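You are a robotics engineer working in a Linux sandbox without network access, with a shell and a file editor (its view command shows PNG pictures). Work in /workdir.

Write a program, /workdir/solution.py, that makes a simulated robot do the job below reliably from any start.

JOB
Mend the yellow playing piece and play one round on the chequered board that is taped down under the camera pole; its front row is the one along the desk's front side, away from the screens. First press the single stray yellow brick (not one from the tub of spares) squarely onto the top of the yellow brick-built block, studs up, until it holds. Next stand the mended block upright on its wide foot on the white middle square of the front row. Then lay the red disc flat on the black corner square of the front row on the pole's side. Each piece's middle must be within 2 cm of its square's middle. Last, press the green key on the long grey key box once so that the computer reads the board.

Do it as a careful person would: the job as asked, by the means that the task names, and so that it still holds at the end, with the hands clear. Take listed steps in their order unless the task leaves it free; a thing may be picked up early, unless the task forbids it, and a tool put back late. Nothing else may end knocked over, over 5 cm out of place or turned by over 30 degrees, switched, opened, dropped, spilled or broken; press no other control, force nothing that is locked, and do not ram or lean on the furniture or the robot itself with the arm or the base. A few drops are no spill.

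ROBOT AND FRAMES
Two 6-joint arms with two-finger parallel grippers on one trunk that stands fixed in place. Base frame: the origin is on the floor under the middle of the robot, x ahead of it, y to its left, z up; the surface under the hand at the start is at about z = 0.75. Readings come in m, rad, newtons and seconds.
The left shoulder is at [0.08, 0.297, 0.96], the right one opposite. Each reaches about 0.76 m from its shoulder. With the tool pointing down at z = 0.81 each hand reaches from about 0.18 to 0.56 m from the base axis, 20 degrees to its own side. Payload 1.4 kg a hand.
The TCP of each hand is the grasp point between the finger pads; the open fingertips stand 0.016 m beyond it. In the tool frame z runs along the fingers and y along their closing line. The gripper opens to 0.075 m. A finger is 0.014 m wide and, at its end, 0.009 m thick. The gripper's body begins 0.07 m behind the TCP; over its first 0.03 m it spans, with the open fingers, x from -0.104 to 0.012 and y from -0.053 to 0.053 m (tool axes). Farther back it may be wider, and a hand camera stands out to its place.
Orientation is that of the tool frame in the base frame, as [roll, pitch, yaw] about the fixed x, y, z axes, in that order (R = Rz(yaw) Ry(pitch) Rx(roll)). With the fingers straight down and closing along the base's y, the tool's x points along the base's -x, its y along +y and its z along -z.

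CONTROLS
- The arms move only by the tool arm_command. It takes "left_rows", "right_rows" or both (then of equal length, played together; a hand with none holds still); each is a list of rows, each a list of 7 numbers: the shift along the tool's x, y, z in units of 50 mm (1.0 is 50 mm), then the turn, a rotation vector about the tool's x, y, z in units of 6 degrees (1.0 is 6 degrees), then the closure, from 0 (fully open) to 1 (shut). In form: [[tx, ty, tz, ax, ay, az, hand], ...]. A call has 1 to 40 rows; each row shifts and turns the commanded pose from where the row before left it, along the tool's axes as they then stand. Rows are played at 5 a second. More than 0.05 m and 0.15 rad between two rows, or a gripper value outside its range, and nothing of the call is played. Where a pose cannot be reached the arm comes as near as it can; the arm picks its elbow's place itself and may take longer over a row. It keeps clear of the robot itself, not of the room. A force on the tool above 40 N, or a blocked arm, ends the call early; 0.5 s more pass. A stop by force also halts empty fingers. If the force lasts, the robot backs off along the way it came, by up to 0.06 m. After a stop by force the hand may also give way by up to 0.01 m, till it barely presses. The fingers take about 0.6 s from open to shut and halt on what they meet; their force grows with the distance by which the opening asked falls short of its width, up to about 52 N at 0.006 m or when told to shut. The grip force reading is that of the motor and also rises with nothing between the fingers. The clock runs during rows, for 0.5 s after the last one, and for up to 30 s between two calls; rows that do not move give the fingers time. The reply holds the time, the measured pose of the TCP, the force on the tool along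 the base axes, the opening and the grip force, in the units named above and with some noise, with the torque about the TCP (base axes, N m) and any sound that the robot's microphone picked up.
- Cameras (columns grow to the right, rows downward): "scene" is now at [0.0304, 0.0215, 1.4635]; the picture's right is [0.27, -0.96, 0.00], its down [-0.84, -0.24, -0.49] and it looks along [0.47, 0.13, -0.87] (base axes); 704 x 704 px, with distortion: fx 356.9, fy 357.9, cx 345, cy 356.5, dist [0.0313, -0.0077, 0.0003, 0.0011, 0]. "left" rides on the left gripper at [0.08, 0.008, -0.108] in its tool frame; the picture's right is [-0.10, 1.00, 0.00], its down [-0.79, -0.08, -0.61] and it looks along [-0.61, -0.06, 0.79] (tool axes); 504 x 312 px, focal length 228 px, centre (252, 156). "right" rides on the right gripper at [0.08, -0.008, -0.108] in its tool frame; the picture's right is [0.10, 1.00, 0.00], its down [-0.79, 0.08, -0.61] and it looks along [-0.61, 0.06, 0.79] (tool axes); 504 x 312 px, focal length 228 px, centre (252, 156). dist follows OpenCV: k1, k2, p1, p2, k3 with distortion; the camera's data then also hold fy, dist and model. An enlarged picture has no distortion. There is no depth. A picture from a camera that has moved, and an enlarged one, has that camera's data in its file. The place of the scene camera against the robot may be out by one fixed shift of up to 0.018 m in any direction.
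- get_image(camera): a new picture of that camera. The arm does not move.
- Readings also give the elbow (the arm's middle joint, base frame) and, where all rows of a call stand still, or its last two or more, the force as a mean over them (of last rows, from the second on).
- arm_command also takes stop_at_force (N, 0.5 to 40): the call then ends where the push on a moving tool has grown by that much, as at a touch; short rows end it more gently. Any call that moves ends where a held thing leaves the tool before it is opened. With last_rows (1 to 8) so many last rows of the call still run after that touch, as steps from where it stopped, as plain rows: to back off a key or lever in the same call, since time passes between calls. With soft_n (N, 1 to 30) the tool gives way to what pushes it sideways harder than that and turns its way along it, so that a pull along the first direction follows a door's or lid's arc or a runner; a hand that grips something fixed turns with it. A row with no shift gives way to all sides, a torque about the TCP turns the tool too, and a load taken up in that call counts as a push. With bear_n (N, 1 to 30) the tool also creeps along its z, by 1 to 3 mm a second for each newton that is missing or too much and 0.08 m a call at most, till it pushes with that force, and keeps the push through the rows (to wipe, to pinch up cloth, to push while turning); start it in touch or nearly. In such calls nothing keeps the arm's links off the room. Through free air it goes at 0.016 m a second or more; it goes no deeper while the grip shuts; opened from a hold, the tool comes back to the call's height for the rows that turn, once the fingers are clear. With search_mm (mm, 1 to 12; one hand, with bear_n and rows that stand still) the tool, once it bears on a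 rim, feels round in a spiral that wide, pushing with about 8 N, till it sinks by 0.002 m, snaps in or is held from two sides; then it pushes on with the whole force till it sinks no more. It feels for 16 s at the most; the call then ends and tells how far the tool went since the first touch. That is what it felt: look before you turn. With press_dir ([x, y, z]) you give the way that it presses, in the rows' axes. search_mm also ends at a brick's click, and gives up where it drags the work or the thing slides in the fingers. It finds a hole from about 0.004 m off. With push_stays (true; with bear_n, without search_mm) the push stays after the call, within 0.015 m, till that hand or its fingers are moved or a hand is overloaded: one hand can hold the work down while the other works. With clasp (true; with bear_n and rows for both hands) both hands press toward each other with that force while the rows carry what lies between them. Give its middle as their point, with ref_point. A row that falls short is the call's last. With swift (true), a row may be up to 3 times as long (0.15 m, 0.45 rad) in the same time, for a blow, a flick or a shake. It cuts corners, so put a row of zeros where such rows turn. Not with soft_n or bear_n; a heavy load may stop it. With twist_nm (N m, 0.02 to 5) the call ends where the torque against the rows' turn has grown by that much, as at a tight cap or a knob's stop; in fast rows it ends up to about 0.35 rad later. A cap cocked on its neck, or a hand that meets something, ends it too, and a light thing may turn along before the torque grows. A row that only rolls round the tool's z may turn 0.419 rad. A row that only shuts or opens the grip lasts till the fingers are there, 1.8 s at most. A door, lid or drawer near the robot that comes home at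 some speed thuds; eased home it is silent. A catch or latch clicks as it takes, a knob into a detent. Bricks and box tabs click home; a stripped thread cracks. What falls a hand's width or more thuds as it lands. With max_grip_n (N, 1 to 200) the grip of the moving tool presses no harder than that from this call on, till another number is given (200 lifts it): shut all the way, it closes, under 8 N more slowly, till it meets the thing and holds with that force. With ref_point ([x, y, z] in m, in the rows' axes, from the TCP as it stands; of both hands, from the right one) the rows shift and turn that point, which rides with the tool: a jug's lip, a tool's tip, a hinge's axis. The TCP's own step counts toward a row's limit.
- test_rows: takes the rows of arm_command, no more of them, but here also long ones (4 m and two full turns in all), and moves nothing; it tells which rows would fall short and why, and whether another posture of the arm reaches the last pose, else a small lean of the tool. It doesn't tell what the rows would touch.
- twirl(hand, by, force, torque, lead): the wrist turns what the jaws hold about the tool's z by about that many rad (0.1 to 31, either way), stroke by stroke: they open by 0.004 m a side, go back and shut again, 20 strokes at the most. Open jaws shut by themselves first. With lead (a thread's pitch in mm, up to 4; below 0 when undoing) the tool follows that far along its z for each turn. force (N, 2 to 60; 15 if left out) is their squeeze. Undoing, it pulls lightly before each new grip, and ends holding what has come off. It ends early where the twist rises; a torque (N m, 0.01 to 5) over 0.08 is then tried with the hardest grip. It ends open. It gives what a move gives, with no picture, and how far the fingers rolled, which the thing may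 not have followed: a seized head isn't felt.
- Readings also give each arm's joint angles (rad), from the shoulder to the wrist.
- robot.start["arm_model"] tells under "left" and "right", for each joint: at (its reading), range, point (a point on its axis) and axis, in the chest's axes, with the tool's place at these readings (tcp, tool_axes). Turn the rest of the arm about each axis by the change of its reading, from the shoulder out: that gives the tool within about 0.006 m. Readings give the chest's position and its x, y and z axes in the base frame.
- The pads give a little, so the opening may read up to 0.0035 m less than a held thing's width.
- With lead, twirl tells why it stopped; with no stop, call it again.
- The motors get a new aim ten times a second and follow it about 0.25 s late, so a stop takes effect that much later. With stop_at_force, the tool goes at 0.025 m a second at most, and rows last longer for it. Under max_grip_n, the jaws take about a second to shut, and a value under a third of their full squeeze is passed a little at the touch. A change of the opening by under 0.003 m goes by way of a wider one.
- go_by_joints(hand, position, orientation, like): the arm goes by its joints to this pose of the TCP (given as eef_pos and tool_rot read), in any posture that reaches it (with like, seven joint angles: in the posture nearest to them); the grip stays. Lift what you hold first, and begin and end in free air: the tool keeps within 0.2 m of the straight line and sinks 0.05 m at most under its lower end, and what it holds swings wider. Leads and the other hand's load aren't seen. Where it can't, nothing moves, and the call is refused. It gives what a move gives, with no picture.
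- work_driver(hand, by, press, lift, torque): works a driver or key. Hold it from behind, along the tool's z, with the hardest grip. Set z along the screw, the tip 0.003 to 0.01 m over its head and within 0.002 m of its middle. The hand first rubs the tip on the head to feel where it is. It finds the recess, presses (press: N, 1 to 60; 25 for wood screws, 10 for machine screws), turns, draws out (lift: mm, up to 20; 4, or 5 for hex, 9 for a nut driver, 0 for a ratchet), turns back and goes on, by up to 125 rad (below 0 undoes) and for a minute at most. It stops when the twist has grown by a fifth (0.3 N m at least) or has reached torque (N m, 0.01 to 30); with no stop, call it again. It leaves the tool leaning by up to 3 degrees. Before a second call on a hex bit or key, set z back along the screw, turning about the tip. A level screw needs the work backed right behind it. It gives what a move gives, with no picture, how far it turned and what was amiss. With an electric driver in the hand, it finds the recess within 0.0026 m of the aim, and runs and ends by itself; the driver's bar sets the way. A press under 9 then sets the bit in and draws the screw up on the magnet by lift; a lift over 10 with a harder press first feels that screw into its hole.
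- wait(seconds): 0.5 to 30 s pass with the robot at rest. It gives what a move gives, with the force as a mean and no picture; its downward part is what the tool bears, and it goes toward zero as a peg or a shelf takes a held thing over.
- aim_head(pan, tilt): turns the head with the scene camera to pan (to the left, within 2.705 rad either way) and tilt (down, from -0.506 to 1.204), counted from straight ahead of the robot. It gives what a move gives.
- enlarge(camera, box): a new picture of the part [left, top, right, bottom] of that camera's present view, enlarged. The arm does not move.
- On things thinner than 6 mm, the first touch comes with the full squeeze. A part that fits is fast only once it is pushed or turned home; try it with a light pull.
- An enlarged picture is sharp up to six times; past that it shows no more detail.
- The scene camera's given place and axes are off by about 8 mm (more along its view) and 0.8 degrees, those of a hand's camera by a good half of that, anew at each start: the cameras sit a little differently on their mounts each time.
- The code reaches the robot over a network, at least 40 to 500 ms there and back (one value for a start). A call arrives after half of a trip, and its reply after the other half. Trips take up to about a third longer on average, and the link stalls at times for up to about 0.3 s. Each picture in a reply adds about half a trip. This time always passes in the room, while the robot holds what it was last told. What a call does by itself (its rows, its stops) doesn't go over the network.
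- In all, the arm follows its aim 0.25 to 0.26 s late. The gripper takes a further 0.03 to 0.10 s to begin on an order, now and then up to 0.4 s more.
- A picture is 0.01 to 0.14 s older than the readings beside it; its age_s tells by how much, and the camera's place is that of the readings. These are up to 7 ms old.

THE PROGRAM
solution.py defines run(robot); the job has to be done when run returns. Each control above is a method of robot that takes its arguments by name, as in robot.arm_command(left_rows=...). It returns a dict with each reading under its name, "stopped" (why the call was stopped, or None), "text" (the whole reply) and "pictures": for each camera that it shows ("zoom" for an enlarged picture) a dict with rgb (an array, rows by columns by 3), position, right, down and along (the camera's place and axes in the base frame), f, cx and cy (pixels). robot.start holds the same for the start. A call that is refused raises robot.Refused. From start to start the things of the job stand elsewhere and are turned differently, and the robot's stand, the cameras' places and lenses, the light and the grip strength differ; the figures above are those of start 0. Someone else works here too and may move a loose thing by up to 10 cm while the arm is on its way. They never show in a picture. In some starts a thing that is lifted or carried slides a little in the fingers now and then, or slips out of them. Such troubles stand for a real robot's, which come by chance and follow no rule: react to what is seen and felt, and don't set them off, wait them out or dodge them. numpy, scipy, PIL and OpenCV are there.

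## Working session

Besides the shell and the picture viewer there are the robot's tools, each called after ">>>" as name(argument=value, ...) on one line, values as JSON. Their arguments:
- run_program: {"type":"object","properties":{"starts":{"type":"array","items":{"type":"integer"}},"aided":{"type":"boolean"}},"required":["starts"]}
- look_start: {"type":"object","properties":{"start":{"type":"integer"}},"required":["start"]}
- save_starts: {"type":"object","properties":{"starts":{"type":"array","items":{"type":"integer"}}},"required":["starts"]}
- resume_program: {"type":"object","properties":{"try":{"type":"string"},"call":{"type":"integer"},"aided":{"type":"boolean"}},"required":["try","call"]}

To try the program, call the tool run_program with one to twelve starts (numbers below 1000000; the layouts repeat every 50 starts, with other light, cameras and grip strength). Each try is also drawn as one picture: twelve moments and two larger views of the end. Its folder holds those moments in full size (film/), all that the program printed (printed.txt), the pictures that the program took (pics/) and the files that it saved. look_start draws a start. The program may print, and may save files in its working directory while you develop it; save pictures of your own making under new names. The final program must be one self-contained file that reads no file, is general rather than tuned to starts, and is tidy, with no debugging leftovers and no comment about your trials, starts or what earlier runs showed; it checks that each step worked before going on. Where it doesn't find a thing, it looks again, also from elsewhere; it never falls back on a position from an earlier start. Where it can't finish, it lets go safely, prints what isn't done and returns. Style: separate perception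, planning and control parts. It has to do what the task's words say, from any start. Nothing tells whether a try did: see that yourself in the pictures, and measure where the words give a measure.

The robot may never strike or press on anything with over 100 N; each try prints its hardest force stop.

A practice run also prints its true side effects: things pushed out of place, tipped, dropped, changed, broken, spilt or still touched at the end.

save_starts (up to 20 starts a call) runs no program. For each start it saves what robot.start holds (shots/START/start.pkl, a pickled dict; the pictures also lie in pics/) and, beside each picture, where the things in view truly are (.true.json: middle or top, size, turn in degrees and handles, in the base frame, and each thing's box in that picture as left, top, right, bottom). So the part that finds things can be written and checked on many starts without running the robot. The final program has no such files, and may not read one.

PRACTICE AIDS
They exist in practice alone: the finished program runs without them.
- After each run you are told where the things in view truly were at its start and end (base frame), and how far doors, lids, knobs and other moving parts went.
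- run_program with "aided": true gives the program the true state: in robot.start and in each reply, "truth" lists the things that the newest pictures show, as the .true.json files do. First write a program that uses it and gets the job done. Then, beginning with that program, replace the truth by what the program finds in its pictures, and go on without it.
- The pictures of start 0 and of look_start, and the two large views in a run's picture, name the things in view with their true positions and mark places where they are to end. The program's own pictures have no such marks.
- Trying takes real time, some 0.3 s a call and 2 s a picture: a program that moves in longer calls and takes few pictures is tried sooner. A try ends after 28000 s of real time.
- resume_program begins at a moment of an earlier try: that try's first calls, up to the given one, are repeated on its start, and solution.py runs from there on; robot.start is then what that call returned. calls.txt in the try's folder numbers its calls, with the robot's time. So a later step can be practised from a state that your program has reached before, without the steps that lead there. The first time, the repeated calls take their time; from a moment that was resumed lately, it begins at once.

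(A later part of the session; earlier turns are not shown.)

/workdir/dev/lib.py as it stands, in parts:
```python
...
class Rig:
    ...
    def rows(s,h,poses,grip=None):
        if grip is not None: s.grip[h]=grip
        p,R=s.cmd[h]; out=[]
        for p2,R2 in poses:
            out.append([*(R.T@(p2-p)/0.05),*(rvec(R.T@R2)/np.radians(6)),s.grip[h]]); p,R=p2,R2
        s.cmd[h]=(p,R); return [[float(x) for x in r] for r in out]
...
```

View /workdir/dev/crop_blocks.png

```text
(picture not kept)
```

```bash
cd /workdir; cat src/h_job.py
```

```text
LOOK_HEIGHT, CARRY_HEIGHT = 60 * MM, 35 * MM
FIRM_GRIP, GENTLE_GRIP = 200, 20                               # N
BRICK_FORCES = (14, 16, 17, 17)                                # N; bricks come apart under much more
KEY_FORCE = 5                                                  # N


class Carrier:
    """Picks up one piece with one arm, carries it and sets it down."""

    def __init__(self, arm, piece, grasp):
        self.arm, self.piece, self.grasp = arm, piece, grasp
        self.looks = piece                     # the shape that the camera looks for until the piece is held
        self.refuge = None                     # while the piece is held: where to set it down after a setback

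    @property
    def pose(self):
        """The pose of the piece in the fingers."""
        return self.arm.pose @ self.grasp.hold

    @property
    def holding(self):
        return self.refuge is not None and self.arm.opening > self.grasp.width - 5 * MM

    def tool_for(self, pose):
        return pose @ inverse(self.grasp.hold)

    def tool_over(self, pose):
        """The tool's pose from which the hand camera has the piece in good view."""
        height = LOOK_HEIGHT - TIP_HEIGHTS[self.piece] * is_upright(pose)
        return self.arm.chain.within_limits(raised(self.tool_for(pose), height))

    def sight(self, pose, obstacles):
        """Brings the open fingers over the piece and returns its pose as the hand camera sees it."""
        arm, piece, tool = self.arm, self.piece, self.tool_over(pose)
        opening = self.grasp.width + 2 * FINGER_PLAY
        if piece is DISC and not shows_tilt(piece, pose, (tool @ arm.camera.mount)[:3, 3]):
            beside = np.array([tool @ shift(Y * 90 * MM * side) for side in (-1, 1)])
            tool = beside[comfort(arm.chain, beside, opening, obstacles).argmax()]
        arm.travel(tool, obstacles, opening=opening)
        return required(sight_piece(arm.camera, self.looks, pose), f"the {piece.name} is not where it was")

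    def track(self, pose):
        return required(track_piece(self.arm.camera, self.looks, [pose]), f"the {self.piece.name} is not where it was")

    def straddle(self, pose):
        """Lowers the open fingers on either side of the piece, watching it. Returns its pose."""
        arm, piece = self.arm, self.piece
        up = piece.settled(pose, np.zeros(3))[2, :3]
        depth = ((piece.corners - apply(inverse(self.grasp.hold), Z * FINGERTIP)) @ up).max()
        arm.move(self.tool_over(pose))
        for _ in range(3):
            arm.run_in(self.tool_for(pose @ shift(up * (depth + 7 * MM))), 1.5 * MM)
            pose = self.track(pose)
            offset = (inverse(pose) @ self.pose)[:3, 3]
            miss = np.linalg.norm(np.cross(offset, up))
            if miss < 2.5 * MM:
                break
        if miss > FINGER_PLAY - 2 * MM:
            raise Setback(f"the fingers do not come over the {piece.name}")
        arm.sink(offset @ up)
        pose = self.track(pose)
        arm.sink(max((inverse(pose) @ self.pose)[:3, 3] @ up, 0))
        return pose

    def grip(self, pose, force):
        """Shuts the fingers on the piece that was sighted and returns its pose."""
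        pose = self.straddle(pose)
        self.arm.set_opening(0, max_grip_n=force)
        if abs(self.arm.opening - self.grasp.width) > 5 * MM:
            raise Setback(f"the fingers missed the {self.piece.name}")
        return pose

    def pick_up(self, pose, refuge=None):
        pose = self.grip(pose, FIRM_GRIP if self.piece is BRICK else GENTLE_GRIP)
        self.refuge = pose if refuge is None else refuge
        self.arm.rise(CARRY_HEIGHT)
        self.check_hold()

    def check_hold(self):
        """Measures anew how the piece sits in the fingers, where it may have slid."""
        if not self.holding:
            raise Setback(f"the {self.piece.name} slipped out of the fingers")
        hold = gauge_hold(self.arm.camera, self.arm.pose, self.piece, self.grasp)
        self.grasp = self.grasp._replace(hold=required(hold, f"the {self.piece.name} is askew in the fingers"))

    def carry_over(self, goal, obstacles, height=CARRY_HEIGHT):
        self.arm.travel(shift(Z * height) @ self.tool_for(goal), obstacles, apply(self.grasp.hold, self.piece.corners))
        self.check_hold()

    def lower(self, goal, doubt=0.0):
        """Lowers the piece until it stands at a goal whose height may be off by `doubt`."""
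        self.arm.run_in(self.tool_for(shift(Z * (6 * MM + doubt)) @ goal))
        self.arm.touch_down(26 * MM + 2 * doubt)

    def set_down(self, goal, doubt=0.0):
        self.lower(goal, doubt)
        self.release()

    def release(self):
        self.refuge = None
        self.arm.let_go()
        self.arm.rise(LOOK_HEIGHT)

    def give_up(self, obstacles):
        """Sets a piece that is still held down on its refuge. The brick may have the block hanging from it."""
        self.arm.rise(20 * MM)
        if self.holding:
            self.arm.travel(raised(self.tool_for(self.refuge), 55 * MM), obstacles,
                            apply(self.grasp.hold, self.piece.corners))
            self.set_down(self.refuge, BLOCK.height + 5 * MM)
        else:
            self.release()


class Mender:
    """Sets the held brick on the block's studs and presses it home."""

    HOVER, TOLERANCE = 4.5 * MM, 0.8 * MM
    SIGHT_BIAS = 1.6 * MM                      # by which a block that the brick half hides is seen too high

    def __init__(self, carrier, block, seat):
        self.carrier, self.arm, self.block, self.seat = carrier, carrier.arm, block, seat
        self.correction = np.zeros(6)

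    @property
    def gap(self):
        """The height of the brick over its seat."""
        return (inverse(self.block @ self.seat) @ self.carrier.pose)[2, 3]

    @property
    def tip_height(self):
        """The height of the fingertips' lowest corner over the brick's underside."""
        corners = Z * FINGERTIP + np.outer([-1, 1], X * FINGER_WIDTH / 2)
        return apply(inverse(self.carrier.grasp.hold), corners)[:, 2].min()

    @property
    def snapped(self):
        """Whether the brick has been heard to snap in since it was last seated."""
        return self.arm.link.heard("snap")

    def aim(self, height):
        """Where the brick should be at a height over its seat."""
        return self.block @ self.seat @ displaced(shift(Z * height), self.correction)

    def over_seat(self, height):
        return self.carrier.tool_for(self.aim(height))

    def track_block(self, *other_guesses):
        """Finds the block anew."""
        seen = track_piece(self.arm.camera, BLOCK, [self.block, *other_guesses], BRICK.placed(self.carrier.pose))
        sight = apply(required(seen, "the block is not where it was"), Z * BLOCK.height) - self.arm.camera.pose[:3, 3]
        self.block = shift(sight * self.SIGHT_BIAS / max(-sight[2], 0.4 * np.linalg.norm(sight))) @ seen

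    def approach(self, obstacles):
        """Carries the brick to just beyond the block, where it hides less of it, and then over it."""
        beyond = -unit(self.over_seat(0)[:3, 0] * [1, 1, 0]) * 10 * MM
        self.carrier.carry_over(shift(beyond) @ self.block @ self.seat, obstacles, 25 * MM)
        seen = sight_piece(self.arm.camera, BLOCK, self.block, BRICK.placed(self.carrier.pose))
        self.block = required(seen, "the block is not where it was")
        self.arm.run_in(self.over_seat(12 * MM))
        self.carrier.check_hold()
        self.track_block()

    def seat_brick(self):
        """Lowers the brick onto the block, again and again, until it lands squarely on the studs."""
        self.arm.link.listen_anew()
        for slack in np.linspace(1, 1.7, 12):
            self.arm.run_in(self.over_seat(self.HOVER), 0.7 * MM, 3)
            self.track_block()
            if level_distance(self.aim(self.gap)[:3, 3], self.carrier.pose[:3, 3]) > slack * 1.2 * MM:
                continue
            self.arm.sink(self.gap + 2 * MM, step=2 * MM)
            seen = gauge_seat(self.arm.camera, self.carrier.pose, self.block, self.seat)
            self.block, offset = required(seen, "the block is not in sight")
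            limits = np.array([3 * MM, 3 * MM, 0, 0, 0, 2 * DEG])
            self.correction -= 0.4 * np.clip(offset, -limits, limits)
            if np.hypot(*offset[:2]) < slack * self.TOLERANCE and abs(offset[5]) < slack * 1.5 * DEG:
                return
            self.arm.rise(8 * MM, step=5 * MM)
            self.carrier.check_hold()
            self.track_block()
        raise Setback("the brick does not sit on the studs")

    def lifts_block(self):
        """Lifts the brick and looks whether the block comes along. If so, stands the two as they stood."""
        self.carrier.check_hold()
        standing = self.carrier.pose
        self.arm.rise(18 * MM, step=5 * MM)
        self.carrier.check_hold()
        self.track_block(self.carrier.pose @ inverse(self.seat))
        if self.gap > 6 * MM:
            return False
        self.carrier.lower(standing)
        return True

    def press_home(self, joined=False):
        """Presses the brick, harder each time, until it has snapped in and lifts the block, and lets go of it.
        A brick that is not quite home can lift the block too."""
        for force in BRICK_FORCES:
            if joined and self.snapped:
                break
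            if not joined:
                self.seat_brick()
            self.arm.press(force)
            joined = self.lifts_block()
            if not self.snapped and self.tip_height < 2 * MM:
                raise Setback("the brick sits so deep in the fingers that their tips reach the block")
        if not joined:
            raise Setback("the brick does not hold")
        self.carrier.release()


VIEWPOINTS = [(0.0, 1.0, 0.38), (0.5, 0.95, 0.38), (-0.5, 0.95, 0.38), (0.0, 1.2, 0.25)]   # pan, tilt, hands' y
STRIP_VIEWPOINTS = [("left", 0.2), ("left", 0.04), ("right", -0.2), ("right", -0.04)]      # arm, hand's y
HEAD_ERROR = 45 * MM                           # a piece that is farther from where the head saw it has been moved
MOST_STEPS = 24


class Job:
    """Looks at the desk, does the first step that is still open, and looks again."""

    def __init__(self, robot):
        self.link = Link(robot)
        self.head = HeadCamera(self.link)
        self.arms = {side: Arm(self.link, side) for side in ("left", "right")}
        self.layout = Layout({side: arm.chain for side, arm in self.arms.items()})
        self.carrier = None
        self.brick_holds = self.key_pressed = False
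        self.stack_is_askew = False            # a hand has not found the brick on the block as neatly as the head had
        self.laid = set()                      # the pieces that were set down on the board, not dropped there

    def park(self, aside=VIEWPOINTS[0][2], leaving=None):
        """Takes the hands up and out of the head camera's way."""
        for arm in self.arms.values():
            y = np.sign(arm.chain.turret[1]) * aside
            goal = tool_pose([0.26, y, 0.97], np.arctan2(y - arm.chain.turret[1], 0.2))
            if arm.side != leaving and np.linalg.norm(difference(goal, arm.command)) > 0.01:
                arm.travel(goal, self.layout.obstacles())

    def head_views(self, viewpoints=VIEWPOINTS):
        for pan, tilt, aside in viewpoints:
            self.park(aside)
            self.head.aim(pan, tilt)
            yield self.head

    def strip_views(self):
        """Has the hand cameras look along the robot's foot, past shut fingers and between open ones."""
        for (side, y), opening in itertools.product(STRIP_VIEWPOINTS, (0, FULL_OPENING)):
            self.park(leaving=side)
            self.arms[side].travel(tool_pose([0.26, y, 0.88], -np.sign(y) * np.pi / 2), self.layout.obstacles(),
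                                   opening=opening)
            yield self.arms[side].camera

    def search(self, find, complaint):
        """What `find` gives from the first of the head's viewpoints at which it gives anything."""
        finds = (find(camera) for camera in self.head_views())
        return required(next((found for found in finds if found is not None), None), complaint)

    def survey(self):
        """Finds the board, its front row, the pole and the green key."""
        layout = self.layout
        board = self.head.calibrate(self.search(find_taped_board, "the taped board was not found"))
        layout.keys = self.search(find_green_key, "the green key was not found")
        layout.board = facing_front(board, layout.keys)
        layout.pole = self.search(lambda camera: find_pole(camera.look(), layout.board), "the pole was not found")

    def inspect(self):
        """Finds the loose pieces as they lie now, from as many viewpoints as it takes."""
        priors, fits = {(BRICK, BLOCK, DISC): 0}, []
        if self.layout.tried[BRICK] and not self.stack_is_askew:
            priors[MENDED, DISC] = 50 if self.brick_holds else -10
        self.stack_is_askew = False
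        for find, cameras, wanted in ((find_pieces, self.head_views(VIEWPOINTS[:1]), in_plain_sight),
                                      (find_pieces, self.strip_views(), in_blind_strip),
                                      (find_pieces, self.head_views(VIEWPOINTS[1:]), in_plain_sight),
                                      (find_heap, self.head_views(), in_plain_sight)):
            for camera in cameras:
                fits += find(camera, self.layout.board, wanted)
                pieces = explain_fits(fits, priors)
                if pieces is not None:
                    self.layout.pieces = pieces
                    self.brick_holds &= MENDED in pieces
                    return
        raise Setback("not all of the pieces were found")

    def align(self, expected, sighted):
        """Shifts all that the head has seen and will see toward where a hand found a piece. Returns the shift."""
        miss = difference(sighted, expected)[:3] * (X + Y)
        step = shift(0.6 * miss * (np.linalg.norm(miss) < HEAD_ERROR))
        self.head.offset = step @ self.head.offset
        self.layout.displace(step)
        return step

    def work_on(self, piece):
        """Takes a piece to its goal or, where that needs preparing, moves a piece aside."""
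        layout = self.layout
        transfer, final = layout.next_transfer(piece)
        required(transfer, f"the {piece.name} cannot be taken to its place")
        layout.tried[transfer.piece].append(transfer)
        self.laid.discard(transfer.piece)
        self.park(leaving=transfer.side)
        self.carrier = Carrier(self.arms[transfer.side], transfer.piece, transfer.grasp)
        if transfer.piece not in layout.pieces:
            return self.prove_stack(transfer)
        self.carrier.looks = layout.looks_of(transfer.piece)
        pose = self.carrier.sight(layout.pieces[transfer.piece], layout.obstacles())
        goal = self.align(layout.pieces[transfer.piece], pose) @ transfer.goal
        carry = self.move_aside if not final else self.mend if piece is BRICK else self.place
        carry(pose, goal)

    def move_aside(self, pose, goal):
        """Takes a piece to a free spot. There the hand will misjudge the desk's slant about as much as here."""
        carrier, piece = self.carrier, self.carrier.piece
        goal = turned_about(goal, piece.slant(pose) - piece.slant(self.layout.pieces[piece]), goal[:3, 3])
        carrier.pick_up(pose, goal)
        carrier.carry_over(goal, self.layout.obstacles(piece))
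        carrier.set_down(goal, 20 * MM)

    def mend(self, pose, goal):
        block = self.layout.pieces[BLOCK]
        self.carrier.pick_up(pose)
        mender = Mender(self.carrier, block, inverse(block) @ goal)
        mender.approach(self.layout.obstacles(BRICK))
        mender.press_home()
        self.brick_holds = mender.snapped

    def prove_stack(self, transfer):
        """Takes hold of the brick where it is on the block, and presses it home unless it holds already."""
        grasp = transfer.grasp._replace(hold=transfer.grasp.hold @ inverse(BRICK_SEAT))
        stack = Carrier(self.carrier.arm, MENDED, grasp)
        try:
            block = stack.grip(stack.sight(self.layout.pieces[MENDED], self.layout.obstacles()), FIRM_GRIP)
        except Setback:
            self.stack_is_askew = True
            raise
        self.carrier.refuge = transfer.goal
        mender = Mender(self.carrier, block, BRICK_SEAT)
        mender.press_home(joined=mender.lifts_block())
        self.brick_holds = True

    def place(self, pose, goal):
        """Takes a piece to the board and sets it down on it as the hand camera sees it."""
        carrier, piece, board = self.carrier, self.carrier.piece, self.layout.board
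        on_board = inverse(board) @ goal
        others = [solid for other, place in self.layout.pieces.items() if other is not piece
                  for solid in other.placed(place)]
        carrier.pick_up(pose)
        carrier.carry_over(goal, self.layout.obstacles(piece))
        for spreads in ((15, 20, 25, 30, 30), (6, 15)):
            view = carrier.arm.camera.look(hidden=piece.placed(carrier.pose) + others)
            board = required(fit_board(view, board, np.array(spreads) * MM), "the hand camera does not see the board")
            carrier.arm.run_in(carrier.tool_for(shift(Z * 25 * MM) @ board @ on_board), tries=1)
        carrier.check_hold()
        carrier.set_down(board @ on_board)
        self.laid.add(piece)

    def press_key(self):
        layout = self.layout
        layout.keys = keys = self.search(find_green_key, "the green key was not found")
        merit, side, tool = plan_key_press(layout.chains, apply(keys, Z * KEY_HEIGHT), layout.obstacles(KEYS))
        if merit < 0:
            raise Setback("the green key is out of reach")
        arm, on_keys = self.arms[side], inverse(keys) @ tool
        arm.travel(shift(Z * LOOK_HEIGHT) @ tool, layout.obstacles(), opening=0, max_grip_n=GENTLE_GRIP)
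        for height in np.array([30, 10, 10, 10, 10]) * MM:
            keys = required(sight_keys(arm.camera, keys), "the green key is not where it was")
            offset = (inverse(keys) @ arm.pose - on_keys)[:3, 3]
            if np.hypot(*offset[:2]) < 3.5 * MM and offset[2] < 18 * MM:
                break
            arm.run_in(keys @ shift(Z * height) @ on_keys)
        else:
            raise Setback("the fingertips do not come over the green key")
        self.key_pressed = arm.tap(offset[2])
        if not self.key_pressed:
            raise Setback("the green key did not click")
        arm.press(KEY_FORCE)
        arm.rise(LOOK_HEIGHT + 20 * MM)

    def open_steps(self):
        """The steps that are not done, each with the call that does it."""
        placed = set(filter(self.layout.is_placed, self.laid))
        steps = [("press the brick onto the block", lambda: self.work_on(BRICK), self.brick_holds),
                 ("stand the block on its square", lambda: self.work_on(MENDED), MENDED in placed),
                 ("lay the disc on its square", lambda: self.work_on(DISC), DISC in placed),
                 ("press the green key", self.press_key, self.key_pressed)]
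        return [(name, call) for name, call, done in steps if not done]

    def recover(self):
        """Sets down anything held and lifts the hands off the desk."""
        if self.carrier is not None and self.carrier.refuge is not None:
            self.carrier.give_up(self.layout.obstacles(self.carrier.piece))
        for arm in self.arms.values():
            arm.let_go()
            if arm.pose[2, 3] < DESK_LEVEL + 0.08:
                arm.rise(LOOK_HEIGHT)

    def advance(self):
        """Does the first step that is still open. Returns whether there is more to do."""
        self.recover()
        if self.layout.pole is None:
            self.survey()
        self.inspect()
        steps = self.open_steps()
        if not steps or self.key_pressed:
            return False
        steps[0][1]()
        return True

    def withdraw(self):
        self.recover()
        self.park()


def persist(action, rounds):
    """Repeats an action, through setbacks, until it has no more to do or the rounds are used up."""
    for _ in range(rounds):
        try:
            if not action():
                return
        except Setback as setback:
            print(f"Setback: {setback}")


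def run(robot):
    job = Job(robot)
    persist(job.advance, MOST_STEPS)
    persist(job.withdraw, 3)
    left = [name for name, _ in job.open_steps()]
    print("Not done: " + "; ".join(left) if left else "All steps are done.")
```

```bash
cd /workdir; cat > dev/stages.py <<'EOF'
"""One row per try: the last hand close-up before each look by the head (what the hand had), in order."""
import sys, glob, os, cv2, json, numpy as np
run=sys.argv[1]; rows=[]
for s in sys.argv[2:]:
    fs=sorted(glob.glob(f'runs/{run}_start{s}/pics/*.png'))
    tiles=[]; hand=None
    for f in fs[3:]:
        if f.endswith('scene.png'):
            if hand:
                im=cv2.resize(cv2.imread(hand),(160,160),interpolation=cv2.INTER_AREA)
                cv2.putText(im,f'{s}:{os.path.basename(hand)[:3]}',(4,16),0,0.5,(255,0,255),2); tiles.append(im)
            hand=None; state='head'
        elif f.endswith('left.png') or f.endswith('right.png'): state='hand'
        elif state=='hand': hand=f
    tiles=tiles[:8]
    while len(tiles)<8: tiles.append(np.zeros((160,160,3),np.uint8))
    rows.append(np.hstack(tiles))
cv2.imwrite('dev/stages.png',np.vstack(rows))
EOF
python3 dev/stages.py 068 251 256 257 252
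```

```text
(no output)
```

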